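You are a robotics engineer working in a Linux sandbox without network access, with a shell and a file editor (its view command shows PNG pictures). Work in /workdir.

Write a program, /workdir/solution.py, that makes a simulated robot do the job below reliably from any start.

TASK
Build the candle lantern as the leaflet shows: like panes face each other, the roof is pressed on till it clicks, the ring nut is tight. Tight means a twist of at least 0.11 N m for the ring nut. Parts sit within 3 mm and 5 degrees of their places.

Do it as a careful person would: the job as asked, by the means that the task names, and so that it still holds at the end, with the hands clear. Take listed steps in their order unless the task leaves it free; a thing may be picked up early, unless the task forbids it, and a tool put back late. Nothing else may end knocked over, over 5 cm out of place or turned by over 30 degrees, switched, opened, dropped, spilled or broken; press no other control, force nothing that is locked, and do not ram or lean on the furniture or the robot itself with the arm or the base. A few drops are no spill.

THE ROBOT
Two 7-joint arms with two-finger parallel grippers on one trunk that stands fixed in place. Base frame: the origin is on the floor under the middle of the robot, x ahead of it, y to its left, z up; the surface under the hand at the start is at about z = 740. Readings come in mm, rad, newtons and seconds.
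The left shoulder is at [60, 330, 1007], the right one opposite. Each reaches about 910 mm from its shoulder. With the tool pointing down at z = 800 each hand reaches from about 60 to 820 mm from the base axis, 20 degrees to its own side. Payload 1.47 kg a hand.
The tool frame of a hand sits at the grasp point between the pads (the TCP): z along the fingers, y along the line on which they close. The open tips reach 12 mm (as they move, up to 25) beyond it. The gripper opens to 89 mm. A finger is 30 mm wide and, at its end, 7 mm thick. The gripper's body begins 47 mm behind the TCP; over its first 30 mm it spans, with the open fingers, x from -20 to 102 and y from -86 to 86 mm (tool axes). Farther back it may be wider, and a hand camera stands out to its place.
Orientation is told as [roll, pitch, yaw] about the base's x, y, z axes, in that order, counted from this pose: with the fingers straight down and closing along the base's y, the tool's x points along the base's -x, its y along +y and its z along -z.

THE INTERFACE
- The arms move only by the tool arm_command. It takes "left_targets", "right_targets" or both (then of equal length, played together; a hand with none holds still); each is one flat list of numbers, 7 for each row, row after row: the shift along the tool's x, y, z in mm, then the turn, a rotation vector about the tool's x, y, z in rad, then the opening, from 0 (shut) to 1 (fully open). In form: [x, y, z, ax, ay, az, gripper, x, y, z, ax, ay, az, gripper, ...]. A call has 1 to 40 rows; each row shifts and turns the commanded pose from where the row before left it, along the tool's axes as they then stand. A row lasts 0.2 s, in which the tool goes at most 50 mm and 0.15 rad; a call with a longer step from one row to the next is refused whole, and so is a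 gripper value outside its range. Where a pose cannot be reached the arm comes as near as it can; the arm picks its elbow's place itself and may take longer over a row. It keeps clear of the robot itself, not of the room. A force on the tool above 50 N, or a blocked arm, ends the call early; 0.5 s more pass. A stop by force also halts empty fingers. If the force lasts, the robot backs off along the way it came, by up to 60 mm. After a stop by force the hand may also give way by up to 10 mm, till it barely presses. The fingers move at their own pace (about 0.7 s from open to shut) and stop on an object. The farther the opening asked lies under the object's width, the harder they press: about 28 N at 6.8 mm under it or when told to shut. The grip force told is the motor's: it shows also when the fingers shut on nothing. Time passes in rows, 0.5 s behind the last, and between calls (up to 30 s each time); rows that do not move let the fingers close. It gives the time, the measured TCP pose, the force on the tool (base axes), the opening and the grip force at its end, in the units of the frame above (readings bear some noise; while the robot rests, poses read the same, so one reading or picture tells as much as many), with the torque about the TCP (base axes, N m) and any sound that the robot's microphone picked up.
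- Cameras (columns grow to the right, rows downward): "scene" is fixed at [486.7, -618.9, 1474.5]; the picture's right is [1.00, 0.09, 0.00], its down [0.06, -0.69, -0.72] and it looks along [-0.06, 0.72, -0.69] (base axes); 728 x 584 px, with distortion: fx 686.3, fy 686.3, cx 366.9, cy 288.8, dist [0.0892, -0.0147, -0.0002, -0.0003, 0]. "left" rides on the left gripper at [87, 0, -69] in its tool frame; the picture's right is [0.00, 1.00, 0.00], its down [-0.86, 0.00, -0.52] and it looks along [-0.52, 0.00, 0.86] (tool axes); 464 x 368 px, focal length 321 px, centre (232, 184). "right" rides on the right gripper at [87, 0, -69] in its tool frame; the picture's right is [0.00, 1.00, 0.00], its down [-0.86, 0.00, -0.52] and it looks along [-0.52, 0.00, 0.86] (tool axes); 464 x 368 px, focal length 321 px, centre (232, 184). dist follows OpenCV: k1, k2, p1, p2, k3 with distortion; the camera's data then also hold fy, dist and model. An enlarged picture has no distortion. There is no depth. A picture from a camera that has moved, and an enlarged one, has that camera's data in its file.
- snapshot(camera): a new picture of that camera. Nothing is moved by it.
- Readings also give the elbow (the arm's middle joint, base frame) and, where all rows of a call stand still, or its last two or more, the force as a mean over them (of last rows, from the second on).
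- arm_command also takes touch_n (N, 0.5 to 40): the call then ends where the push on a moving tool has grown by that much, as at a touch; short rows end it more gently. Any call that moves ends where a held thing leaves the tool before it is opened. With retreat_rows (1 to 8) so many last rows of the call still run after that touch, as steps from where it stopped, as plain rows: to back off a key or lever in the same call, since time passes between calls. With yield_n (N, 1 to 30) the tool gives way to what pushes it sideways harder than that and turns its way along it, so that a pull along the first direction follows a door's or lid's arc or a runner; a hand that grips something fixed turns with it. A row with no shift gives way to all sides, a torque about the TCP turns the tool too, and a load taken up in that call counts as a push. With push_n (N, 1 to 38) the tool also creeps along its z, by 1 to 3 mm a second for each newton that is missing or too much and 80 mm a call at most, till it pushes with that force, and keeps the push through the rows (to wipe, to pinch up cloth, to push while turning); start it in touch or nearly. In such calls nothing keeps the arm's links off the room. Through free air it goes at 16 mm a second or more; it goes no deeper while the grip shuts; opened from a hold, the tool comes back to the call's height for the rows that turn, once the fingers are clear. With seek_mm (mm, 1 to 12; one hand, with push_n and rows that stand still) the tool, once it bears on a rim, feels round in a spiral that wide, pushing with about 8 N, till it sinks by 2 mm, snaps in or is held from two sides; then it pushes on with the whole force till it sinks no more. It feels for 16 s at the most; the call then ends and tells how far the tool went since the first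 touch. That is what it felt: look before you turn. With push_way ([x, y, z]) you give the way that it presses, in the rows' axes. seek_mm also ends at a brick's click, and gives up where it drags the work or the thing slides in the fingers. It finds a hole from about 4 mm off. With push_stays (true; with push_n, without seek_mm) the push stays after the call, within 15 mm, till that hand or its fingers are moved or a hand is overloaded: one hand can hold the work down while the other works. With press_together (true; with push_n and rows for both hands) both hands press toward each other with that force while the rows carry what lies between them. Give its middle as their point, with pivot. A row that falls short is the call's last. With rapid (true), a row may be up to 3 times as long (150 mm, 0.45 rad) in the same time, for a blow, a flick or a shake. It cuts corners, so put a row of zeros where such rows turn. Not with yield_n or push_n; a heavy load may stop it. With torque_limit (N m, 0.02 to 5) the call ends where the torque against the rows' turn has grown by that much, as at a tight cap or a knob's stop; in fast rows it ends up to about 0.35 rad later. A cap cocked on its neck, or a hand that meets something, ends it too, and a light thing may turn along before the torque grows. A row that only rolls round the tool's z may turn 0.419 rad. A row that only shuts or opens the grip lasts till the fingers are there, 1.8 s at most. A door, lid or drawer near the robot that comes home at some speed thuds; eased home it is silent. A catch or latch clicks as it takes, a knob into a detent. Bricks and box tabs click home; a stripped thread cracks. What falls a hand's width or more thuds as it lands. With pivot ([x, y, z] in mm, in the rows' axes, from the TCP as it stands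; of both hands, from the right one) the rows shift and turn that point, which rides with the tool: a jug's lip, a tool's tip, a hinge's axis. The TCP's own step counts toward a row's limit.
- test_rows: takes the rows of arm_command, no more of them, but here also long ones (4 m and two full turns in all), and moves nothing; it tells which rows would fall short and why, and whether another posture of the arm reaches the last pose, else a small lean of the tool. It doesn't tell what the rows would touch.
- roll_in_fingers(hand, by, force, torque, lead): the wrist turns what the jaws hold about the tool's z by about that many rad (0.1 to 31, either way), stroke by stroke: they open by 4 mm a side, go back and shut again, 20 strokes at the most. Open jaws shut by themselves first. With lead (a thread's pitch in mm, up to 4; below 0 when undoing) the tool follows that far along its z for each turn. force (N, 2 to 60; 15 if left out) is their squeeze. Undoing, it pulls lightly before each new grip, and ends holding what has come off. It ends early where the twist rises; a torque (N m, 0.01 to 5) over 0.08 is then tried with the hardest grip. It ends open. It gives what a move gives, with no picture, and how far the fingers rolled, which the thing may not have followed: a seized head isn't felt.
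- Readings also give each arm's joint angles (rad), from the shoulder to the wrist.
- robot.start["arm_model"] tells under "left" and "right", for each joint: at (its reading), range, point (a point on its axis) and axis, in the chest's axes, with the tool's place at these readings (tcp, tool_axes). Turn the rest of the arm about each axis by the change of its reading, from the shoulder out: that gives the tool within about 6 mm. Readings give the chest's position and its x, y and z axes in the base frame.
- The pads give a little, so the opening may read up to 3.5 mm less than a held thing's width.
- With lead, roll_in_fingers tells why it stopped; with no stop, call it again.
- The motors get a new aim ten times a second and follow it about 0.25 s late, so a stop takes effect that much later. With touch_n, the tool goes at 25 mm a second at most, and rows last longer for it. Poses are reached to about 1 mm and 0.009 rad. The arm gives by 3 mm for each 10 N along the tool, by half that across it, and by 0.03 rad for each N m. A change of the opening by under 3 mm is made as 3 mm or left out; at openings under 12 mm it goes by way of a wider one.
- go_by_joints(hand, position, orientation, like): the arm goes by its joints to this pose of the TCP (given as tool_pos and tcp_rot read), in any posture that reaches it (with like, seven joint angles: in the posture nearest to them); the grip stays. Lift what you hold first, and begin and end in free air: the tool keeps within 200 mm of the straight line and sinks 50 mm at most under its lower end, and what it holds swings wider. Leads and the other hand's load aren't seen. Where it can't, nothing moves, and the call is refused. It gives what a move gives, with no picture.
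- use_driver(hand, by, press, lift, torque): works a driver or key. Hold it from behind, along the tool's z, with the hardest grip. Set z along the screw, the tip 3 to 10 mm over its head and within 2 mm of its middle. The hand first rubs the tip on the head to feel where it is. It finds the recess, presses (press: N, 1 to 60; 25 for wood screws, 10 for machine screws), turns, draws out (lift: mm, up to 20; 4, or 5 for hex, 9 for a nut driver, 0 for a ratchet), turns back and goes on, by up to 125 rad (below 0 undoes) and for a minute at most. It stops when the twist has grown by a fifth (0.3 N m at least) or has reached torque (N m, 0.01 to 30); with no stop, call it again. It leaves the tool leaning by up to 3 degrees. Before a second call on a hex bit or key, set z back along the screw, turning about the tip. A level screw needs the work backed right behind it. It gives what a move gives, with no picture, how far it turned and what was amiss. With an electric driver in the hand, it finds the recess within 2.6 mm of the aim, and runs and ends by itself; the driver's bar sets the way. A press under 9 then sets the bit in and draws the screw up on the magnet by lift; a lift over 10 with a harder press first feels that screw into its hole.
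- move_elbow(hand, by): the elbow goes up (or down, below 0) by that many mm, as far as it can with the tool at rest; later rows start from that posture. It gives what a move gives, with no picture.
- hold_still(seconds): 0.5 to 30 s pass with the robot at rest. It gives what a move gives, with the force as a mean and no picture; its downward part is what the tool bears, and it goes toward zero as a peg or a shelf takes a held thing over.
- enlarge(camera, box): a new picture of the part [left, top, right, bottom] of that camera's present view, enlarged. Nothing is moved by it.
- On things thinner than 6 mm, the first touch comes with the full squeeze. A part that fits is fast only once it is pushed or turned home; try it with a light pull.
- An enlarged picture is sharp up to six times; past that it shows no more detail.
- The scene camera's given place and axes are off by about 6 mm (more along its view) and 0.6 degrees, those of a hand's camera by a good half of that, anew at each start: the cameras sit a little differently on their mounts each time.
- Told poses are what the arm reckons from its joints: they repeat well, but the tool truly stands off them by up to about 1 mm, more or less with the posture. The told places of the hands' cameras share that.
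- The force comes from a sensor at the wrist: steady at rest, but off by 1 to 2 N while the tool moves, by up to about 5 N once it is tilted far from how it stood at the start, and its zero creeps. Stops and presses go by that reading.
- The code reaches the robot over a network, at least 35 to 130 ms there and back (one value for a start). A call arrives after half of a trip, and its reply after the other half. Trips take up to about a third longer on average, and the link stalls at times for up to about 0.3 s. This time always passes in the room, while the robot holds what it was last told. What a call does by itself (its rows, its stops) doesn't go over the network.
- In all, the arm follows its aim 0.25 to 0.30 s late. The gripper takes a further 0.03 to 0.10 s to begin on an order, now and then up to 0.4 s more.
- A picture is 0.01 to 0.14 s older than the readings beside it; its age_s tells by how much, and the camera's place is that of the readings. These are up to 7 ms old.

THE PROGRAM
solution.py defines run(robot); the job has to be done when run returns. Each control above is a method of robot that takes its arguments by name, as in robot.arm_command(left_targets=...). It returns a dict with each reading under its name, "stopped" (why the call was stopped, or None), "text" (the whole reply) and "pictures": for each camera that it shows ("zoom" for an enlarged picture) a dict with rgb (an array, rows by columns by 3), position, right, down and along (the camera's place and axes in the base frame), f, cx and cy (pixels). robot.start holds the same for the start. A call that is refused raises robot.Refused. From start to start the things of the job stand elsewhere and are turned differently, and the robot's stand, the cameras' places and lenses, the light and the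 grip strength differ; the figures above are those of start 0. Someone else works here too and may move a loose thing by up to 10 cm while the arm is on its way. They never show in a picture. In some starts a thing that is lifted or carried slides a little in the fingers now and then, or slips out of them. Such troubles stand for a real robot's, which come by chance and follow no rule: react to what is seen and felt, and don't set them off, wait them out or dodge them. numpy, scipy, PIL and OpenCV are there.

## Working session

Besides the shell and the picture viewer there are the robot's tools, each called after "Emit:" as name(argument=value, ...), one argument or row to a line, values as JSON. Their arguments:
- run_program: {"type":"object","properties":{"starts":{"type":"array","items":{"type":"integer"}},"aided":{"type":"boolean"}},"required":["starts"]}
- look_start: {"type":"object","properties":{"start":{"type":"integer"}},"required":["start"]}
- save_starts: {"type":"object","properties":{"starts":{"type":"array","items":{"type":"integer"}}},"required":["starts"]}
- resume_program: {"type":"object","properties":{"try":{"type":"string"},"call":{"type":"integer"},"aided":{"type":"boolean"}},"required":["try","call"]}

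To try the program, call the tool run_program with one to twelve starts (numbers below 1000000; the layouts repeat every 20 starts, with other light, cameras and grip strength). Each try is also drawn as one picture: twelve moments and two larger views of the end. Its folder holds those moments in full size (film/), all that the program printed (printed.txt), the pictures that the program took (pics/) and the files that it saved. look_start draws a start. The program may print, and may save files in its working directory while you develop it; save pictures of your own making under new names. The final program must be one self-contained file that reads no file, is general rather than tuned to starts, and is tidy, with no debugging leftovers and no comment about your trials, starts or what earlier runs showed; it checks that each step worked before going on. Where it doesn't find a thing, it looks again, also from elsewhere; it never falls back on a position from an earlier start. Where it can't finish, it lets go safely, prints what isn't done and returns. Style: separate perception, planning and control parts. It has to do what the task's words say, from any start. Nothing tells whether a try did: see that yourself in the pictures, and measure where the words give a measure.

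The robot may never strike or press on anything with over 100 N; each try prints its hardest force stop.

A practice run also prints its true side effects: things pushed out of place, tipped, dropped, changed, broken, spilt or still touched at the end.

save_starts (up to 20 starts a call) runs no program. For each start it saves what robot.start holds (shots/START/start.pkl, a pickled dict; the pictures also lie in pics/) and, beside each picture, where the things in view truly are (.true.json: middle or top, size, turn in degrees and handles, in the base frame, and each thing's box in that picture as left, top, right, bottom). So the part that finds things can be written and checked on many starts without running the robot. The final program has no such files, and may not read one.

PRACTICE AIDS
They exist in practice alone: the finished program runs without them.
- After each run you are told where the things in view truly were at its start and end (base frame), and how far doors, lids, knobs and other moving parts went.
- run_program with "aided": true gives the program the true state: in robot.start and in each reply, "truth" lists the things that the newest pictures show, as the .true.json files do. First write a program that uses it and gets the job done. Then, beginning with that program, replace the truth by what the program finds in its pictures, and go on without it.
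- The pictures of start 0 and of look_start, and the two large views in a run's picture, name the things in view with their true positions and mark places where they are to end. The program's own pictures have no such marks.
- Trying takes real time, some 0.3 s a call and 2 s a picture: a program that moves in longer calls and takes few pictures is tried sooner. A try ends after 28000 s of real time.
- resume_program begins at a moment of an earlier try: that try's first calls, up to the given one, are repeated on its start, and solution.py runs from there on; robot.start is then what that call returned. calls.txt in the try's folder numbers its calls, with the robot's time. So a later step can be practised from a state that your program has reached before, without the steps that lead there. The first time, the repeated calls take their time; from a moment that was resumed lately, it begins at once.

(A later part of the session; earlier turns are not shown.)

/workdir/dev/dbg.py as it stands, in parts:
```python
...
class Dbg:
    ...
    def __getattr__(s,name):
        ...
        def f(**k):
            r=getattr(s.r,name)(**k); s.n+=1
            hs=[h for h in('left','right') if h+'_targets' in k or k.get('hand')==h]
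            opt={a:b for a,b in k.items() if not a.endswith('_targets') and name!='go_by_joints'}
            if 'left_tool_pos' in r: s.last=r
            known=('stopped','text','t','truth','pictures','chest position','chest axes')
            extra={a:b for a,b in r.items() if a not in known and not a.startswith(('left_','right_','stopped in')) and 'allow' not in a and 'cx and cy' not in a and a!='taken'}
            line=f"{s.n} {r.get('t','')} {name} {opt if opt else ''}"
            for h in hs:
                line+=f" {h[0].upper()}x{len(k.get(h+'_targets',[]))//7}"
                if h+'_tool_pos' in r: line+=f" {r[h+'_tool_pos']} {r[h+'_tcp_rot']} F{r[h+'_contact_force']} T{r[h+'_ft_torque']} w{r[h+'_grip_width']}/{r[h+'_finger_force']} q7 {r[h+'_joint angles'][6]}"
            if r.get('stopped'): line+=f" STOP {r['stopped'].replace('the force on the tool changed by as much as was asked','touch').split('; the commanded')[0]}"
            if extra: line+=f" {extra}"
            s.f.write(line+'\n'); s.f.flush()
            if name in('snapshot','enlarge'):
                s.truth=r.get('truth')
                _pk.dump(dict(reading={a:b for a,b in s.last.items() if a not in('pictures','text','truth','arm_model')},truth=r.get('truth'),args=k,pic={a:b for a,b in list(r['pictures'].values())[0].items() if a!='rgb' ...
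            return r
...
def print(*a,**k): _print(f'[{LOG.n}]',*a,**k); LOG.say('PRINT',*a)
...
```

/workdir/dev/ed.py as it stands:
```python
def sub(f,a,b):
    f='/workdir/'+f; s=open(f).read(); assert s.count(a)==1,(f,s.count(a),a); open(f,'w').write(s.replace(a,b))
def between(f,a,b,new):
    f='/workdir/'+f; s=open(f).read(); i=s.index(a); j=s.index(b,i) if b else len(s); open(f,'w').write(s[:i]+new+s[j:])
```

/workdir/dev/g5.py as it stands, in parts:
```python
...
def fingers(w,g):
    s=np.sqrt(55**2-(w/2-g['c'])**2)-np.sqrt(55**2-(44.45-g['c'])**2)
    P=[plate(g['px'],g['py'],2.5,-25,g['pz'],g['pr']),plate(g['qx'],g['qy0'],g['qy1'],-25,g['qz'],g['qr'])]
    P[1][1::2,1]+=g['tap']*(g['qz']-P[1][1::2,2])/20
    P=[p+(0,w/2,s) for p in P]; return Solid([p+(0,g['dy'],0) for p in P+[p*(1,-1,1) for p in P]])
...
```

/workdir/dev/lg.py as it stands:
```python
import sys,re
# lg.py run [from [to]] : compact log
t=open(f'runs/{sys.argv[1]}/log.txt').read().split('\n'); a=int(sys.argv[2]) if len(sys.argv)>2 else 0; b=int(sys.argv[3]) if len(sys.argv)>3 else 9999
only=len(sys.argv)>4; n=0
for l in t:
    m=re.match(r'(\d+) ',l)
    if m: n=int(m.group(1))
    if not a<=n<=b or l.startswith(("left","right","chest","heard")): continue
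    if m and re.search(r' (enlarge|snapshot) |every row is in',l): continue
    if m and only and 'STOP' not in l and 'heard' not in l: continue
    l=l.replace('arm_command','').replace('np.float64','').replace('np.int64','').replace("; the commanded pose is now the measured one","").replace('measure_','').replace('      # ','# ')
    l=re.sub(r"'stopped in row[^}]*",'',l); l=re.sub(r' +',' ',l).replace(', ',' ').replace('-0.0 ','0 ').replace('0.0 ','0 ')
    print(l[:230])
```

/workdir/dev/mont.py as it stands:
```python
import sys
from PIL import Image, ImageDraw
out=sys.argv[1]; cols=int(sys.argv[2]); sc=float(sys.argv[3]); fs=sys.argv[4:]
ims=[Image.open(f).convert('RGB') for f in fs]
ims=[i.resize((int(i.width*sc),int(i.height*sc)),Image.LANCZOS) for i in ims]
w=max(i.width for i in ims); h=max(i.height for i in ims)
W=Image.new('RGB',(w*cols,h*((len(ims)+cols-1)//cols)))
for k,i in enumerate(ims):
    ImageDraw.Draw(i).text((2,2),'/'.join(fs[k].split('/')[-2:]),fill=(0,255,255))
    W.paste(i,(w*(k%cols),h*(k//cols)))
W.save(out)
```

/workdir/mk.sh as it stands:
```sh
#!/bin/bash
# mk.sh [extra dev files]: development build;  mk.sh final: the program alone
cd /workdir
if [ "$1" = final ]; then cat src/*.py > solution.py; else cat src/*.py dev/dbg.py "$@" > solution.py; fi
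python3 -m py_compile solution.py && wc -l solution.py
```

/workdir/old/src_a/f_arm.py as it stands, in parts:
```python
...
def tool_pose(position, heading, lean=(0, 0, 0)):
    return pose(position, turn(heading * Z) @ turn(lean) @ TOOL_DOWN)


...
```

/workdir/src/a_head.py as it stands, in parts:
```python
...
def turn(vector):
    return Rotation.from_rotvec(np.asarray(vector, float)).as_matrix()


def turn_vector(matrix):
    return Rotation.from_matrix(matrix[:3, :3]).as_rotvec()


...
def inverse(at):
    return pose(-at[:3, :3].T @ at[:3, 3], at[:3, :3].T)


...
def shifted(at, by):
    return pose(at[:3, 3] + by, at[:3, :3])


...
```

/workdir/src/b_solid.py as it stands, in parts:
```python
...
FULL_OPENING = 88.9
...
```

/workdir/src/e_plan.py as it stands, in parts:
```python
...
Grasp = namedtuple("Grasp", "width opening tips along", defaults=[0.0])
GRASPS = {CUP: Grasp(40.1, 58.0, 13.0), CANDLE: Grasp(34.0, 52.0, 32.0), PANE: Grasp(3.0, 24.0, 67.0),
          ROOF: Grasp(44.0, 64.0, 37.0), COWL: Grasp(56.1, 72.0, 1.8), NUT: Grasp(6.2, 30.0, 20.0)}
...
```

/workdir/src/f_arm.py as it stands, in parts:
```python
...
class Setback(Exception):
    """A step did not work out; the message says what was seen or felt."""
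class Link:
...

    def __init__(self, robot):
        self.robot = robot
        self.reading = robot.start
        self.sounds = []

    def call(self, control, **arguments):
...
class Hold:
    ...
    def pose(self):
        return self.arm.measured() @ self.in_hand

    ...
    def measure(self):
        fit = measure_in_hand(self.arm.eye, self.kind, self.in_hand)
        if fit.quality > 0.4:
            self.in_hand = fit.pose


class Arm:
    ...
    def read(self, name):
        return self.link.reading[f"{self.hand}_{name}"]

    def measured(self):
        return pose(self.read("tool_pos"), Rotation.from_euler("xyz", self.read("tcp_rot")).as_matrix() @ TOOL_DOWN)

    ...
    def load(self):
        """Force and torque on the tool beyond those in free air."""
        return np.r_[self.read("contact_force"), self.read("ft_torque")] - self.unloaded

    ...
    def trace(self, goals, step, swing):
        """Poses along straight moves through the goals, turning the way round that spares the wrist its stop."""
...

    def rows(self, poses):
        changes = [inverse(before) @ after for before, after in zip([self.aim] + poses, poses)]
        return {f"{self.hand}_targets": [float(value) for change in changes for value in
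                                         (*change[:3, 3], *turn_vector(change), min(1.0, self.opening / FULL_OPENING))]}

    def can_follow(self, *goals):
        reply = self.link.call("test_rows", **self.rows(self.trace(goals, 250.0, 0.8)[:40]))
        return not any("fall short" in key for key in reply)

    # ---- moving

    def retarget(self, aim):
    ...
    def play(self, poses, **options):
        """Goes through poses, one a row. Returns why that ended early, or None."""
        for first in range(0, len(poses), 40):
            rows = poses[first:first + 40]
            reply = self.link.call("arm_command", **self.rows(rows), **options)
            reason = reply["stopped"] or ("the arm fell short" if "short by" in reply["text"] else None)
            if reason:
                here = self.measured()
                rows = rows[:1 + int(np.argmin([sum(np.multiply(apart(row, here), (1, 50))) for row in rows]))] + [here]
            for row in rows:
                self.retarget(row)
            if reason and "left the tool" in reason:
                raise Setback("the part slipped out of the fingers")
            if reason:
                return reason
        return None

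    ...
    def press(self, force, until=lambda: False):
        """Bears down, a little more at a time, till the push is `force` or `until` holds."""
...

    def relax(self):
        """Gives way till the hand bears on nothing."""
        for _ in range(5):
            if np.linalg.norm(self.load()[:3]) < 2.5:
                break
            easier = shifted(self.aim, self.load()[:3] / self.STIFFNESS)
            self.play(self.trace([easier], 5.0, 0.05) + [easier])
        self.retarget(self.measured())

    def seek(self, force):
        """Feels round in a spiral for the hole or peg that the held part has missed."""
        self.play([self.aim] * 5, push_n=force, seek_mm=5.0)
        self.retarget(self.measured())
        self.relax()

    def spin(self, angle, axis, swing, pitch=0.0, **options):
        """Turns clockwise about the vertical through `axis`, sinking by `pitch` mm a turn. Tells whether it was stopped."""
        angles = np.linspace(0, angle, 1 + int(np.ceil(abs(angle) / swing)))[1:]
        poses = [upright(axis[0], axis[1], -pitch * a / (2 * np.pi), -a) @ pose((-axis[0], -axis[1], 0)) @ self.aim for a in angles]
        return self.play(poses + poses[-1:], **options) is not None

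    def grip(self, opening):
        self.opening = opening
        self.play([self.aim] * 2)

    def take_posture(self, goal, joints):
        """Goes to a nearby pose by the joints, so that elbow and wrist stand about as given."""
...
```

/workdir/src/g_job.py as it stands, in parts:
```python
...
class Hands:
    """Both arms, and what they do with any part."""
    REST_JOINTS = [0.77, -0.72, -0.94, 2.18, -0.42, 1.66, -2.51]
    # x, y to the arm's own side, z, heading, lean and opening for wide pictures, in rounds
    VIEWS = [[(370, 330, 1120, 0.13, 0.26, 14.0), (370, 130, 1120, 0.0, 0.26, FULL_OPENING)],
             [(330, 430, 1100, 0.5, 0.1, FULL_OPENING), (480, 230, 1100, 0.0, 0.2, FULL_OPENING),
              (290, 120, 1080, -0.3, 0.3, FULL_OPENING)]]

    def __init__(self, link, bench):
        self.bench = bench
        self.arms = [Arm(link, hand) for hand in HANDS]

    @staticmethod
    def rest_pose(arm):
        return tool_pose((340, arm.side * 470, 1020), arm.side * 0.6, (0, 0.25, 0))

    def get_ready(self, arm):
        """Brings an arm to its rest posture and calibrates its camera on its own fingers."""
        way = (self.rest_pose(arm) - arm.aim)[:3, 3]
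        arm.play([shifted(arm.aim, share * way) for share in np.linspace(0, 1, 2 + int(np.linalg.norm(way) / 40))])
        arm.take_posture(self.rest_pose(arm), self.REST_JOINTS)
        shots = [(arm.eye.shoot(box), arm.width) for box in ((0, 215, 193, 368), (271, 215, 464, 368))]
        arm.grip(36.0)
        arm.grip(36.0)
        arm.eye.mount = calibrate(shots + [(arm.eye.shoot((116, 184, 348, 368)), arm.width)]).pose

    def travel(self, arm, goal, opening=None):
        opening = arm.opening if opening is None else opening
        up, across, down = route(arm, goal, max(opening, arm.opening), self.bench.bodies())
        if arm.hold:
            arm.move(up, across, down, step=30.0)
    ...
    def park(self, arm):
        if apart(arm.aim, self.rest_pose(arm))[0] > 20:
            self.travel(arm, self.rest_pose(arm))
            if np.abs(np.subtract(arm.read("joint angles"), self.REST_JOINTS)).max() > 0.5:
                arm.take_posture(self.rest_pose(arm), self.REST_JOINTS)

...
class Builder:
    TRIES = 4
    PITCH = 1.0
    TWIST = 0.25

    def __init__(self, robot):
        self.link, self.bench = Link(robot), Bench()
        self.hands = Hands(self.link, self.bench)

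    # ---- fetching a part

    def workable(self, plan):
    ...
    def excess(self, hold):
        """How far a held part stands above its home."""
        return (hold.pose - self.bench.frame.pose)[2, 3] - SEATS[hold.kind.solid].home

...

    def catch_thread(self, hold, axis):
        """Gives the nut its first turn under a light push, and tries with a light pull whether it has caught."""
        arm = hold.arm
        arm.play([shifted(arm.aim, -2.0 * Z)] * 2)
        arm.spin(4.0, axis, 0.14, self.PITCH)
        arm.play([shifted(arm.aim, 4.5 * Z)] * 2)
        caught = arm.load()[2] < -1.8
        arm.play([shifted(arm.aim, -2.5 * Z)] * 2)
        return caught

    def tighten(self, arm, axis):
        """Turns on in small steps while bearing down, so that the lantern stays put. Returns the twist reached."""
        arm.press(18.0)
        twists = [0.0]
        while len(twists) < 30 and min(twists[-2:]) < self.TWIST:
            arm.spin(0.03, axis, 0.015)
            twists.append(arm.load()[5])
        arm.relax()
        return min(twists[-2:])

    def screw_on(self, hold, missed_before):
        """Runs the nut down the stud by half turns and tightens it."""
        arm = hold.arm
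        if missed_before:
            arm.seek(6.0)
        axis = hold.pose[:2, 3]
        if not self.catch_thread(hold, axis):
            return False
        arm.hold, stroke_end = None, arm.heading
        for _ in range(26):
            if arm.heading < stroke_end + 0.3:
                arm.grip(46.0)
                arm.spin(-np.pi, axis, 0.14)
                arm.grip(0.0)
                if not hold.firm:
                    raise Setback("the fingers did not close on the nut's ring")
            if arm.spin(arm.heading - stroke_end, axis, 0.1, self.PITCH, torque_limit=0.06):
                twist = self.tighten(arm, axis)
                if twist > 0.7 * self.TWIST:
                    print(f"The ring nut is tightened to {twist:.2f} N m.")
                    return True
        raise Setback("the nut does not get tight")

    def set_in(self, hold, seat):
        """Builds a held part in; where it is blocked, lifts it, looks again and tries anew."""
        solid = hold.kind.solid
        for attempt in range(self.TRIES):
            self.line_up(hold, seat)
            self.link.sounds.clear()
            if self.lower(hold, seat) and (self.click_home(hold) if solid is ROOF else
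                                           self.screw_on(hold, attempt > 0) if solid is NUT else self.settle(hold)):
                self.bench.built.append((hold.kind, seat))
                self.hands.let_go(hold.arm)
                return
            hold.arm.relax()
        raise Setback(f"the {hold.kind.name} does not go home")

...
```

```bash
cd /workdir && cat dev/ed.py && python3 - <<'E'
exec(open('/workdir/dev/ed.py').read())
f='src/f_arm.py'
between(f,"    def rows(self, poses):","    def can_follow(",'''    def rows(self, poses):
        """Rows through the poses, rounded as the robot rounds them, and the poses that these lead to."""
        targets, reached = [], [self.aim]
        for goal in poses:
            change = inverse(reached[-1]) @ goal
            shift, swing = change[:3, 3].round(1), turn_vector(change).round(4)
            targets += [*shift.tolist(), *swing.tolist(), min(1.0, self.opening / FULL_OPENING)]
            reached.append(reached[-1] @ pose(shift, turn(swing)))
        return {f"{self.hand}_targets": targets}, reached[1:]

''')
sub(f,'''        reply = self.link.call("test_rows", **self.rows(self.trace(goals, 250.0, 0.8)[:40]))
        return not any("fall short" in key for key in reply)''','''        targets, _ = self.rows(self.trace(goals, 250.0, 0.8)[:40])
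        return not any("fall short" in key for key in self.link.call("test_rows", **targets))''')
sub(f,'''            rows = poses[first:first + 40]
            reply = self.link.call("arm_command", **self.rows(rows), **options)
''','''            targets, rows = self.rows(poses[first:first + 40])
            reply = self.link.call("arm_command", **targets, **options)
''')
sub(f,'''    def seek(self, force):''','''    def held_down(self):
        """Pulls up lightly, and tells whether that is resisted."""
        start = self.measured()[2, 3]
        for _ in range(10):
            if self.load()[2] < -2.2 or self.measured()[2, 3] > start + 3.5:
                break
            self.play([shifted(self.aim, 1.5 * Z)] * 2)
        return self.load()[2] < -2.2

    def seek(self, force):''')
f='src/e_plan.py'
sub(f,"PANE: Grasp(3.0, 24.0, 67.0)","PANE: Grasp(3.0, 16.0, 69.0)")
f='src/g_job.py'
between(f,"    REST_JOINTS =","    def __init__",'''    READY_JOINTS = [0.77, -0.72, -0.94, 2.18, -0.42, 1.66, -2.51]
    REST_JOINTS = [0.0, -0.3, -0.3, 2.15, -0.1, 1.25, -2.0]
    # x, y to the arm's own side, z, heading, lean and opening for wide pictures, in rounds
    VIEWS = [[(370, 330, 1120, 0.13, 0.26, 14.0), (370, 130, 1120, 0.0, 0.26, FULL_OPENING)],
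             [(350, 410, 1100, 0.7, 0.1, FULL_OPENING), (480, 230, 1100, 0.0, 0.2, FULL_OPENING),
              (290, 120, 1080, -0.3, 0.3, FULL_OPENING)]]

''')
between(f,"    @staticmethod\n    def rest_pose","        shots = [",'''    @staticmethod
    def rest_pose(arm):
        """Out of the other hand's way, with the wrist wound far enough for the elbow to stay in."""
        return tool_pose((400, arm.side * 460, 1030), arm.side * 1.4)

    def get_ready(self, arm):
        """Brings an arm into a known posture and calibrates its camera on its own fingers."""
        way = (400, arm.side * 330, 1060) - arm.aim[:3, 3]
        arm.play([shifted(arm.aim, share * way) for share in np.linspace(0, 1, 2 + int(np.linalg.norm(way) / 40))])
        arm.take_posture(tool_pose((340, arm.side * 470, 1020), arm.side * 0.6, (0, 0.25, 0)), self.READY_JOINTS)
''')
sub(f,"self.REST_JOINTS)).max() > 0.5:","self.REST_JOINTS)).max() > 0.8:")
between(f,"    def catch_thread(","    def tighten(",'''    def catch_thread(self, hold, axis):
        """Gives the nut its first turn under a light push. Tells whether it has caught."""
        arm = hold.arm
        arm.hold = None
        arm.press(3.0)
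        arm.spin(4.0, axis, 0.14, self.PITCH)
        if not arm.held_down():
            arm.hold = hold
            return False
        arm.relax(1.0)
        return True

''')
between(f,"    def screw_on(","    def set_in(",'''    def screw_on(self, hold, missed_before):
        """Runs the nut down the stud by half turns, slowly near the end, and tightens it."""
        arm = hold.arm
        if missed_before:
            arm.seek(6.0)
        axis = hold.pose[:2, 3]
        if not self.catch_thread(hold, axis):
            return False
        stroke_end = arm.heading
        for stroke in range(26):
            if arm.heading < stroke_end + 0.3:
                arm.grip(46.0)
                arm.spin(-np.pi, axis, 0.14)
                arm.grip(0.0)
                if not hold.firm:
                    raise Setback("the fingers did not close on the nut's ring")
            if arm.spin(arm.heading - stroke_end, axis, 0.12 if stroke < 9 else 0.05, self.PITCH, torque_limit=0.06):
                twist = self.tighten(arm, axis)
                if twist > 0.7 * self.TWIST:
                    hold.measure()
                    print(f"The ring nut is tightened to {twist:.2f} N m.", self.excess(hold), stroke)
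                    return True
        raise Setback("the nut does not get tight")

''')
sub(f,"TWIST = 0.25","TWIST = 0.22")
f='src/f_arm.py'
sub(f,'''    def relax(self):
        """Gives way till the hand bears on nothing."""
        for _ in range(5):
            if np.linalg.norm(self.load()[:3]) < 2.5:''','''    def relax(self, force=2.5):
        """Gives way till the hand bears on nothing with more than that force."""
        for _ in range(5):
            if np.linalg.norm(self.load()[:3]) < force:''')
f='dev/dbg.py'
sub(f,"            if r.get('stopped'): line+=","            for h,sg in(('left',1),('right',-1)):\n                if h in hs and h+'_elbow' in r and sg*r[h+'_elbow'][1]>485: line+=f' ELBOW {r[h+\"_elbow\"][1]}'\n            if r.get('stopped'): line+=")
E
./mk.sh
```

```text
def sub(f,a,b):
    f='/workdir/'+f; s=open(f).read(); assert s.count(a)==1,(f,s.count(a),a); open(f,'w').write(s.replace(a,b))
def between(f,a,b,new):
    f='/workdir/'+f; s=open(f).read(); i=s.index(a); j=s.index(b,i) if b else len(s); open(f,'w').write(s[:i]+new+s[j:])
1679 solution.py
```

Emit:
run_program(
  starts=[1,2,3,13],
  aided=true,
)

```text
start 1: the program ran to its end; ended at 582 s after 287 calls; force stops 0; side effects: none; picture: runs/021_start1/film.png
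truly, at the start (base frame, mm): lantern frame middle [435.0, -139.0, 794.0], turned 112.0 degrees; votive cup middle [336.0, 177.0, 754.0], turned -31.0 degrees; votive candle middle [321.0, 78.0, 767.0], turned -43.0 degrees; orange glass pane middle [424.0, 188.0, 792.0], turned 0.0 degrees; green glass pane middle [424.0, 84.0, 792.0], turned 0.0 degrees; orange glass pane middle [424.0, 136.0, 792.0], turned 0.0 degrees; green glass pane middle [424.0, 32.0, 792.0], turned 0.0 degrees; copper cowl middle [292.0, -8.0, 746.0], turned 16.0 degrees; lantern roof middle [280.0, -227.0, 778.0], turned 4.0 degrees; ring nut middle [445.0, -314.0, 748.0], turned -160.0 degrees; leaflet middle [673.0, -64.0, 873.0], turned -96.0 degrees
truly, at the end (base frame, mm): lantern frame middle [435.0, -141.0, 794.0], turned 103.0 degrees; votive cup middle [435.0, -141.0, 760.0], turned -19.0 degrees; orange glass pane middle [445.0, -186.0, 798.0], turned 13.0 degrees; green glass pane middle [389.0, -152.0, 798.0], turned -77.0 degrees; copper cowl middle [435.0, -140.0, 902.0], turned -61.0 degrees; lantern roof middle [435.0, -141.0, 878.0], turned -77.0 degrees; ring nut middle [435.0, -141.0, 930.0], turned 47.0 degrees
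[280] The ring nut is tightened to 0.26 N m. -0.40410069381800895 10
[287] Stopped, as the left hand was stopped on its way (stopped in row 15 (left hand): the arm was blocked (forearm on something outside); the commanded pose is now the measured one).
[287] The lantern is built.

start 2: the program ran to its end; ended at 479 s after 289 calls; force stops 0; side effects: none; picture: runs/021_start2/film.png
truly, at the start (base frame, mm): lantern frame middle [617.0, 29.0, 794.0], turned -112.0 degrees; votive cup middle [522.0, 407.0, 754.0], turned 24.0 degrees; votive candle middle [332.0, 17.0, 767.0], turned -139.0 degrees; orange glass pane middle [524.0, 338.0, 792.0], turned 0.0 degrees; green glass pane middle [524.0, 234.0, 792.0], turned 0.0 degrees; orange glass pane middle [524.0, 286.0, 792.0], turned 0.0 degrees; green glass pane middle [524.0, 182.0, 792.0], turned 0.0 degrees; copper cowl middle [495.0, 66.0, 746.0], turned 170.0 degrees; lantern roof middle [483.0, -179.0, 778.0], turned -61.0 degrees; ring nut middle [417.0, 91.0, 748.0], turned 53.0 degrees
truly, at the end (base frame, mm): lantern frame middle [616.0, 28.0, 794.0], turned -113.0 degrees; green glass pane middle [599.0, -15.0, 798.0], turned -23.0 degrees; orange glass pane middle [574.0, 45.0, 798.0], turned 67.0 degrees; copper cowl middle [616.0, 28.0, 902.0], turned -108.0 degrees; lantern roof middle [616.0, 28.0, 878.0], turned -23.0 degrees; ring nut middle [361.0, 0.0, 762.0], turned 0.0 degrees
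[198] Looking again, as the right hand was stopped on its way (the arm fell short).
[229] Looking again, as the nut is not seen where it was.
[256] Looking again, as the nut is not seen where it was.
[283] Stopped, as the nut is not seen where it was.
[289] Not done: nut.

start 3: the program ran to its end; ended at 580 s after 300 calls; force stops 0; side effects: none; picture: runs/021_start3/film.png
truly, at the start (base frame, mm): lantern frame middle [574.0, -33.0, 794.0], turned 168.0 degrees; votive cup middle [610.0, 170.0, 754.0], turned 102.0 degrees; votive candle middle [395.0, -165.0, 767.0], turned -73.0 degrees; orange glass pane middle [524.0, 238.0, 792.0], turned 0.0 degrees; green glass pane middle [524.0, 134.0, 792.0], turned 0.0 degrees; orange glass pane middle [524.0, 186.0, 792.0], turned 0.0 degrees; green glass pane middle [524.0, 82.0, 792.0], turned 0.0 degrees; copper cowl middle [487.0, -214.0, 746.0], turned 100.0 degrees; lantern roof middle [404.0, -10.0, 778.0], turned 112.0 degrees; ring nut middle [498.0, -322.0, 748.0], turned -113.0 degrees
truly, at the end (base frame, mm): lantern frame middle [575.0, -33.0, 794.0], turned 162.0 degrees; votive cup middle [575.0, -33.0, 760.0], turned -66.0 degrees; green glass pane middle [561.0, -77.0, 798.0], turned -18.0 degrees; copper cowl middle [575.0, -32.0, 902.0], turned 112.0 degrees; lantern roof middle [575.0, -33.0, 878.0], turned 72.0 degrees; ring nut middle [575.0, -33.0, 930.0], turned 68.0 degrees
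[292] The ring nut is tightened to 0.23 N m. -0.6156107031166584 10
[300] The lantern is built.

start 13: the program ran to its end; ended at 503 s after 317 calls; force stops 0; side effects: none; picture: runs/021_start13/film.png
truly, at the start (base frame, mm): lantern frame middle [545.0, -22.0, 794.0], turned -85.0 degrees; votive cup middle [361.0, 21.0, 754.0], turned 113.0 degrees; votive candle middle [340.0, 261.0, 767.0], turned -110.0 degrees; orange glass pane middle [524.0, 238.0, 792.0], turned 0.0 degrees; green glass pane middle [524.0, 134.0, 792.0], turned 0.0 degrees; orange glass pane middle [524.0, 186.0, 792.0], turned 0.0 degrees; green glass pane middle [524.0, 82.0, 792.0], turned 0.0 degrees; copper cowl middle [421.0, -163.0, 746.0], turned 112.0 degrees; lantern roof middle [583.0, -248.0, 778.0], turned 100.0 degrees; ring nut middle [443.0, -289.0, 748.0], turned 12.0 degrees; leaflet middle [808.0, -51.0, 873.0], turned -99.0 degrees
truly, at the end (base frame, mm): lantern frame middle [544.0, -23.0, 794.0], turned -84.0 degrees; green glass pane middle [498.0, -28.0, 798.0], turned 96.0 degrees; orange glass pane middle [539.0, 23.0, 798.0], turned 6.0 degrees; copper cowl middle [545.0, -23.0, 902.0], turned 132.0 degrees; lantern roof middle [544.0, -23.0, 878.0], turned -174.0 degrees; ring nut middle [380.0, 0.0, 762.0], turned -180.0 degrees
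[125] Looking again, as the part slipped out of the fingers.
[227] Looking again, as the lantern is not seen where it was.
[257] Looking again, as the nut is not seen where it was.
[284] Looking again, as the nut is not seen where it was.
[311] Stopped, as the nut is not seen where it was.
[317] Not done: nut.
```

```bash
cd /workdir; grep -c ELBOW runs/021_*/log.txt; grep -h ELBOW runs/021_*/log.txt | sed 's/F\[.*w[0-9.]*\/[0-9.]*//' | cut -c1-170 | head -30; python3 dev/lg.py 021_start1 280 287 | cut -c1-170
```

```text
runs/021_start1/log.txt:12
runs/021_start13/log.txt:9
runs/021_start2/log.txt:13
runs/021_start3/log.txt:3
8 9.4 arm_command  Rx3 [399.3, -329.9, 1059.4] [0.0, 0.0, 0.002]  q7 -2.487 ELBOW -543.9
148 241.9 arm_command  Rx11 [278.5, -227.9, 880.2] [-0.004, -0.005, 0.059]  q7 -1.925 ELBOW -611.1
150 243.1 arm_command  Rx2 [279.2, -227.3, 844.8] [-0.001, -0.005, 0.075]  q7 -1.929 ELBOW -612.0
151 245.6 arm_command {'touch_n': 5.0} Rx9 [280.0, -227.9, 799.7] [-0.003, -0.003, 0.075]  q7 -1.904 ELBOW -609.0
152 247.7 arm_command  Rx2 [280.0, -227.8, 799.7] [-0.001, -0.005, 0.075]  q7 -1.904 ELBOW -610.0
172 280.5 arm_command  Rx18 [456.9, -189.4, 964.1] [0.002, -0.002, -1.183]  q7 -1.059 ELBOW -488.9
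175 281.9 arm_command  Rx2 [453.9, -191.8, 952.0] [0.002, -0.012, -1.19]  q7 -1.031 ELBOW -493.0
184 297.2 arm_command  Rx10 [400.2, -460.8, 1029.8] [-0.004, 0.001, -1.398]  q7 -1.299 ELBOW -580.8
197 319.6 arm_command  Lx19 [400.6, 103.5, 1056.6] [-0.916, -0.006, 0.002]  q7 -2.908 ELBOW 519.0
198 323.3 arm_command {'touch_n': 4.0} Lx15 [400.4, 48.3, 1013.8] [-0.915, -0.005, 0.002]  q7 -2.754 ELBOW 527.1
199 324.8 arm_command  Lx2 [400.3, 48.2, 1013.8] [-0.918, -0.004, 0.003]  q7 -2.756 ELBOW 527.9
287 582.3 arm_command  Lx16 [404.2, 406.6, 1029.8] [0.002, 0.0, 1.334]  q7 -1.293 ELBOW 563.0 STOP stopped in row 15 (left hand): the arm was blocked (forearm on somethin
8 7.5 arm_command  Rx6 [400.1, -330.3, 1060.2] [0.002, -0.002, 0.0]  q7 -2.602 ELBOW -511.9
213 329.3 arm_command  Rx38 [400.6, 0.1, 989.2] [-0.002, 0.916, -1.576]  q7 -0.888 ELBOW -521.9
216 334.8 arm_command  Lx19 [400.3, 103.8, 1051.7] [-0.915, 0.005, 0.002]  q7 -2.431 ELBOW 588.0
217 338.2 arm_command {'touch_n': 4.0} Lx14 [401.0, 47.6, 1011.5] [-0.918, -0.001, 0.0]  q7 -2.421 ELBOW 563.0
218 339.4 arm_command  Lx2 [400.9, 47.4, 1012.0] [-0.921, 0.0, 0.002]  q7 -2.421 ELBOW 563.1
219 340.7 arm_command  Rx2 [400.6, 0.1, 989.1] [-0.002, 0.918, -1.576]  q7 -0.888 ELBOW -523.0
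220 341.9 arm_command  Rx3 [400.3, -47.7, 1026.2] [-0.005, 0.913, -1.576]  q7 -0.871 ELBOW -558.2
221 342.9 arm_command  Rx2 [400.6, -47.6, 1029.0] [-0.005, 0.913, -1.576]  q7 -0.869 ELBOW -558.2
222 345.9 arm_command  Rx12 [399.5, -460.1, 1030.3] [-0.005, -0.002, -1.403]  q7 -1.377 ELBOW -554.9
70 106.2 arm_command  Lx11 [520.5, 315.9, 919.1] [0.0, 0.0, 0.002]  q7 -2.567 ELBOW 497.9
72 107.8 arm_command  Lx3 [524.3, 286.7, 883.7] [0.0, -0.005, 0.003]  q7 -2.487 ELBOW 490.1
73 110.3 arm_command {'touch_n': 5.0} Lx9 [524.2, 286.2, 838.6] [-0.002, -0.005, 0.003]  q7 -2.443 ELBOW 493.1
74 111.5 arm_command  Lx2 [524.3, 286.2, 838.6] [-0.002, -0.005, 0.003]  q7 -2.443 ELBOW 493.1
86 134.9 arm_command  Lx11 [521.6, 368.0, 918.8] [-0.002, 0.002, 0.005]  q7 -2.714 ELBOW 494.0
88 136.4 arm_command  Lx3 [522.0, 338.4, 883.3] [-0.002, 0.003, -0.002]  q7 -2.637 ELBOW 490.1
89 138.8 arm_command {'touch_n': 5.0} Lx9 [523.5, 338.4, 838.9] [-0.002, 0.005, -0.002]  q7 -2.595 ELBOW 496.1
90 140.1 arm_command  Lx2 [523.5, 338.5, 839.0] [-0.002, 0.005, 0.007]  q7 -2.588 ELBOW 494.9
131 220.7 arm_command  Lx15 [399.5, 460.4, 1029.9] [0.002, 0.0, 1.401]  q7 -1.58 ELBOW 487.9
# fit in_hand brass q1.00 n33 d[-0.11 0.05 0.02] r[-0. -0.19 -0. ] at[ 435.52 -140.7 906.87] yaw47.1
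# HELD nut est d[-0.6 0.1 -1.6] r[-0. -0.4 -0. ] | true d[ 0.1 0.1 -2.9] tilt 0 yaw -0
# PRINT The ring nut is tightened to 0.26 N m. -0.40410069381800895 10
281 571.9 Lx2 [435.0 -140.8 948.5] [-0.005 0.007 0.822] F[-0.2 -0.9 0.4] T[0.13 -0.04 0.0] w20.8/0 q7 -0.997
282 573.0 Lx2 [435.0 -140.9 948.6] [-0.005 0.007 0.822] F[-0.3 -0.8 0.5] T[0.12 -0.05 0.0] w20.8/0 q7 -0.997
283 574.1 Rx2 [400.3 -460.1 1030.9] [0.005 -0.004 -1.4] F[0.3 -0.3 0.0] T[0.04 0.05 0.0] w37.5/0.1 q7 -1.979
284 575.4 Lx2 [435.0 -140.9 948.6] [-0.005 0.007 0.822] F[-0.3 -0.9 0.5] T[0.13 -0.05 0.0] w36.0/0.1 q7 -0.997
285 576.9 Lx4 [435.4 -141.1 999.0] [-0.005 0.007 0.822] F[-0.1 -0.7 0.3] T[0.12 -0.02 0.0] w36.0/0 q7 -1.035
286 578.0 Lx2 [435.2 -140.6 1029.5] [-0.005 0.007 0.822] F[-0.1 -0.6 0.1] T[0.09 -0.03 0.0] w36.0/0.1 q7 -1.058
287 582.3 Lx16 [404.2 406.6 1029.8] [0.002 0 1.334] F[0.1 -0.3 0.0] T[0.05 0 0.01] w36.0/0 q7 -1.293 ELBOW 563.0 STOP stopped in row 15 (left hand): the arm was blocked (
# PRINT Stopped as the left hand was stopped on its way (stopped in row 15 (left hand): the arm was blocked (forearm on something outside)).
# PRINT The lantern is built.
```

```bash
cd /workdir && python3 dev/lg.py 021_start2 180 229 | grep -v "^[0-9]* [0-9.]* [LR]x2 " | cut -c1-190 | sed 's/T\[[^]]*\]//'; echo; python3 dev/lg.py 021_start13 220 228 | cut -c1-190; python3 dev/lg.py 021_start13 120 126 | cut -c1-190
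```

```text
# PLAN nut left>right wound 3.0/0.3 room 27/100
183 302.7 Lx11 [397.4 106.3 848.0] [0.005 -0.002 2.447] F[-0.1 0.1 -0.4]  w54.8/0.1 q7 -0.122
# fit thing brass q0.95 n246 d[-0.47 0.36 -1.46] r[0. 0. 2.98] at[399.44 103.92 752.14] yaw53.0
186 306.6 {'touch_n': 5.0} Lx10 [396.9 105.6 766.1] [0.004 0 2.496] F[0 -0.1 0.0]  w37.7/0.2 q7 -0.005
188 313.3 Lx24 [402.0 0.6 991.5] [0.004 0.923 1.579] F[-0.2 -0.3 -0.5]  w21.5/22.4 q7 -1.869
# fit in_hand brass q0.99 n188 d[-0.13 -0.03 -0.26] r[ 0. -1.05 -0. ] at[402.11 -11.97 985.33] yaw0.6
# HELD nut est d[-0.5 -0. 0.2] r[ 0. -1.1 -0. ] | true d[0.3 0.2 0.3] tilt 56 yaw 1
191 319.0 Rx19 [403.3 -103.0 1054.4] [0.93 0.002 0.005] F[0.5 -0.4 0.8]  w30.0/0 q7 -2.66 ELBOW -564.1
192 322.5 {'touch_n': 4.0} Rx14 [403.2 -47.4 1012.2] [0.93 0.002 0.005] F[0.3 -0.2 0.5]  w30.0/0 q7 -2.677 ELBOW -540.0
195 326.5 Lx3 [401.2 48.6 1028.0] [0.004 0.925 1.579] F[-0.2 -0.8 -0.7]  w38.1/0.1 q7 -1.761
197 330.6 Lx12 [400.4 459.9 1031.7] [-0.002 -0.002 1.4] F[0 0.1 -0.5]  w38.1/0 q7 -1.866
198 333.5 Rx13 [620.2 25.3 989.6] [0.174 -0.002 0.221] F[0.5 -1.1 -0.2]  w5.9/27.0 q7 -2.412 {'right hand out of reach approached as far as the arm can': 'row 10 (row 10: jo
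# PRINT Looking again as the right hand was stopped on its way (the arm fell short).
201 336.5 Rx4 [620.6 23.5 995.4] [0.176 -0.002 0.224] F[-0.2 -0.2 0.2]  w5.9/27.2 q7 -2.428 {'right hand out of reach approached as far as the arm can': 'row 1 (row 1: joi
202 340.6 Rx16 [360.6 1.7 829.8] [0.004 0 -0.004] F[-0.1 -0.2 0.0]  w5.9/27.5 q7 -1.548
203 343.2 {'touch_n': 5.0} Rx10 [360.9 -0.5 790.4] [0.002 0 -0.005] F[-0.2 -0.1 -0.1]  w5.9/27.4 q7 -1.518
204 346.0 {'touch_n': 4.0} Rx18 [361.4 -0.4 783.8] [0.002 0 -0.005] F[-0.2 -0.2 0.5]  w5.9/27.3 q7 -1.513 STOP stopped in row 11 (right hand): touch
206 349.3 Rx7 [360.8 0.6 1030.4] [0.002 -0.002 -0.005] F[0 0 -0.3]  w20.7/0 q7 -1.682
207 352.6 Rx13 [400.2 -458.9 1031.6] [0 -0.005 -1.4] F[-0.4 0 0.1]  w20.7/0 q7 -1.22 ELBOW -599.1
208 354.9 go_by_joints Rx0 [400.3 -460.1 1029.8] [-0.004 0.002 -1.401] F[-0.2 0.1 0.1]  w20.7/0 q7 -1.991
209 356.2 Lx3 [400.3 459.9 1119.7] [-0.002 -0.004 1.4] F[0 -0.1 -0.2]  w38.1/0.1 q7 -1.883
210 359.4 Lx13 [369.8 329.4 1119.5] [-0.002 0.258 0.129] F[-0.4 0.2 -0.4]  w14.1/0.1 q7 -2.819
213 362.7 Lx7 [369.9 129.8 1119.7] [0.002 0.26 0.001] F[-0.1 -0.1 -0.2]  w88.4/0 q7 -2.592
216 367.4 Lx14 [400 460.1 1030.0] [-0.002 -0.002 1.401] F[-0.4 0 -0.3]  w88.4/0 q7 -1.862
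217 368.8 Rx4 [399.8 -459.4 1120.0] [-0.002 0 -1.4] F[-0.1 0 -0.1]  w20.7/0.1 q7 -1.995
218 372.1 Rx13 [369.2 -329.6 1119.7] [-0.002 0.258 -0.129] F[-0.4 -0.1 -0.1]  w14.1/0.1 q7 -2.934
221 375.4 Rx7 [369.3 -129.6 1119.6] [0 0.26 -0.004] F[-0.2 0 -0.3]  w88.8/0 q7 -2.634
# fit lantern_in_place dark q0.94 n219 d[-0.4 0.17 1.1 ] r[-0. -0. -0.1] at[615.46 28.25 739.91] yaw67.3
# SURVEY [616. 28. 793.] True True [('nut' 372 2 748)]
# ===== nut cpu 5
224 380.8 Rx14 [399.3 -460.2 1029.6] [0.007 -0.002 -1.4] F[0 0 -0.2]  w88.8/0.1 q7 -1.983
# PLAN nut left>right wound 4.2/0.3 room 87/100
228 386.3 Lx17 [347.7 -4.2 846.3] [-0.002 -0.004 -2.91] F[-0.1 0.2 0.1]  w54.4/0 q7 1.134
# fit thing brass q0.39 n249 d[ 0.03 -0.5 -0.35] r[ 0. -0. -2.56] at[355.33 -1.27 753.25] yaw100.9
# PRINT Looking again as the nut is not seen where it was.

220 341.9 Rx3 [400.3 -47.7 1026.2] [-0.005 0.913 -1.576] F[0.1 0 0.5] T[-0.07 0.02 0.03] w38.0/0 q7 -0.871 ELBOW -558.2
221 342.9 Rx2 [400.6 -47.6 1029.0] [-0.005 0.913 -1.576] F[0.5 0.1 0.4] T[-0.07 0.05 0.08] w38.0/0 q7 -0.869 ELBOW -558.2
222 345.9 Rx12 [399.5 -460.1 1030.3] [-0.005 -0.002 -1.403] F[-0.2 0.1 0.7] T[0 -0.02 0.02] w38.0/0 q7 -1.377 ELBOW -554.9
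223 347.9 go_by_joints Rx0 [400.1 -460.8 1030.0] [0.002 0.004 -1.4] F[-0.2 -0.1 0.8] T[0.04 -0.02 0.0] w38.0/0.1 q7 -1.995
224 356.6 Lx40 [525.7 -75.4 986.1] [0 -0.004 -1.913] F[0.5 -1.0 -0.3] T[0.15 0.08 -0.01] w6.0/27.8 q7 1.941
225 357.4 Lx1 [525.6 -75.6 986.0] [-0.002 -0.003 -1.915] F[0.5 -0.9 -0.2] T[0.12 0.07 0.0] w6.0/27.5 q7 1.941
# fit in_hand brass q1.00 n41 d[0.45 0.01 0.67] r[-0. 0.32 -0. ] at[525.82 -74.9 940.56] yaw-109.6
# HELD nut est d[0.6 0. 0.7] r[-0. 0.3 -0. ] | true d[2.8 0.5 0. ] tilt 1 yaw -0
# fit stud copper q0.54 n231 d[-0.47 0.34 0. ] r[-0. 0. 0.] at[543.49 -24.3 895.21] yaw5.6
# fit stud brass q0.74 n31 d[-0.39 0.42 -0. ] r[-0. -0. 0.] at[543.11 -23.87 739.21] yaw5.6
# PRINT Looking again as the lantern is not seen where it was.
228 358.6 Lx2 [525.6 -75.6 986.0] [-0.002 -0.003 -1.915] F[0.7 -0.8 -0.3] T[0.12 0.09 -0.01] w6.0/27.0 q7 1.941
120 181.7 Rx16 [523.3 113.3 919.5] [0 -0.004 -0.002] F[0 0 0.4] T[0 0.01 0.0] w88.8/0.2 q7 -2.492
# fit thing green q0.98 n91 d[ 0.03 0.31 -0.37] r[ 0. 0. -0.13] at[524.03 81.8 745.63] yaw-0.1
122 183.2 Rx3 [523.1 82.1 883.8] [0 -0.002 -0.002] F[0.2 -0.1 0.4] T[0.02 0.02 0.02] w15.6/0 q7 -2.553
123 185.8 {'touch_n': 5.0} Rx10 [523.4 82.6 839.3] [0 -0.002 -0.002] F[0 0 0.7] T[0.01 0 0.01] w15.6/0 q7 -2.56
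124 187.2 Rx2 [523.4 82.6 839.2] [0 -0.002 -0.002] F[0.1 -0.2 0.8] T[-0.02 0.02 0.0] w2.8/24.8 q7 -2.56
125 188.5 Rx18 [523.0 82.0 947.4] [0.002 -0.004 -0.002] F[0.4 -0.1 0.8] T[0.02 0.07 0.0] w0.0/22.9 q7 -2.534 STOP stopped in row 5 (right hand): the held thing left the tool
# PRINT Looking again as the part slipped out of the fingers.
126 189.5 Lx2 [399.3 459.3 1029.3] [-0.002 0 1.4] F[0.5 -0.3 0.1] T[0.04 0.08 0.0] w18.0/0.1 q7 -1.672
```

```bash
cd /workdir && grep -h "fit stud\|fit measure_stud" runs/018*/log.txt runs/021*/log.txt | cut -c9-75; grep -h "out of reach" runs/021_start2/log.txt | head -1 | cut -c150-600; python3 dev/mont.py /tmp/m.png 3 0.7 $(ls runs/021_start13/fit_0227* | head -2) $(ls runs/021_start13/fit_0226*| head -1) $(ls runs/021_start3/fit_02[1-3]* | tail -3)
```

```text
fit measure_stud brass q1.00 n77 d[ 0.02  0.02 -0.  ] r[ 0. -0.  0.
fit measure_stud copper q0.75 n232 d[-0.57 -0.15  0.  ] r[-0.  0. -
fit measure_stud brass q0.71 n31 d[ 0.22  0.43 -0.  ] r[-0.  0.  0.
fit measure_stud copper q0.34 n228 d[-0.73 -2.01 -0.  ] r[-0. -0.  
fit measure_stud brass q0.00 n0 d[ 0.06 -0.08  0.  ] r[0. 0. 0.] at
fit measure_stud brass q1.00 n76 d[-0.03  0.02  0.  ] r[ 0. -0.  0.
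fit measure_stud copper q0.64 n227 d[-0.54  0.16  0.  ] r[ 0. -0.  
fit measure_stud brass q0.97 n30 d[-0.81 -0.34 -0.  ] r[ 0. -0.  0.
fit measure_stud brass q1.00 n75 d[0.08 0.07 0.  ] r[-0. -0.  0.] a
fit measure_stud copper q0.55 n216 d[-0.39 -0.1   0.  ] r[-0.  0.  
fit measure_stud brass q1.00 n32 d[0.42 0.16 0.  ] r[-0.  0. -0.] a
fit measure_stud copper q0.19 n239 d[-3.7   1.47  0.  ] r[-0. -0.  
fit measure_stud brass q0.00 n0 d[-0.  0. -0.] r[0. 0. 0.] at[445.4
fit measure_stud brass q1.00 n76 d[-0.03  0.01 -0.  ] r[-0. -0.  0.
fit measure_stud brass q1.00 n76 d[-0.02 -0.07 -0.  ] r[-0. -0.  0.
fit measure_stud copper q0.82 n224 d[-0.32  0.08  0.  ] r[-0.  0. -
fit measure_stud brass q0.90 n30 d[ 0.48 -0.55  0.  ] r[ 0.  0. -0.
fit measure_stud brass q1.00 n74 d[0.01 0.02 0.  ] r[ 0. -0.  0.] a
fit measure_stud copper q0.54 n231 d[-0.47  0.34  0.  ] r[-0.  0.  
fit measure_stud brass q0.74 n31 d[-0.39  0.42 -0.  ] r[-0. -0.  0.
fit measure_stud brass q1.00 n73 d[-0.06  0.07  0.  ] r[-0.  0.  0.
fit measure_stud brass q1.00 n74 d[-0.03 -0.02  0.  ] r[-0. -0.  0.
fit measure_stud copper q0.76 n205 d[-0.4  -0.12  0.  ] r[-0.  0.  
fit measure_stud brass q0.97 n33 d[-0.01 -0.03  0.  ] r[ 0. -0. -0.
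f reach, approached as far as the arm can': 'row 10 (row 10: joint 1 at its end (1 is at the shoulder); short by 25.0 mm and 0.087 rad)'}
```

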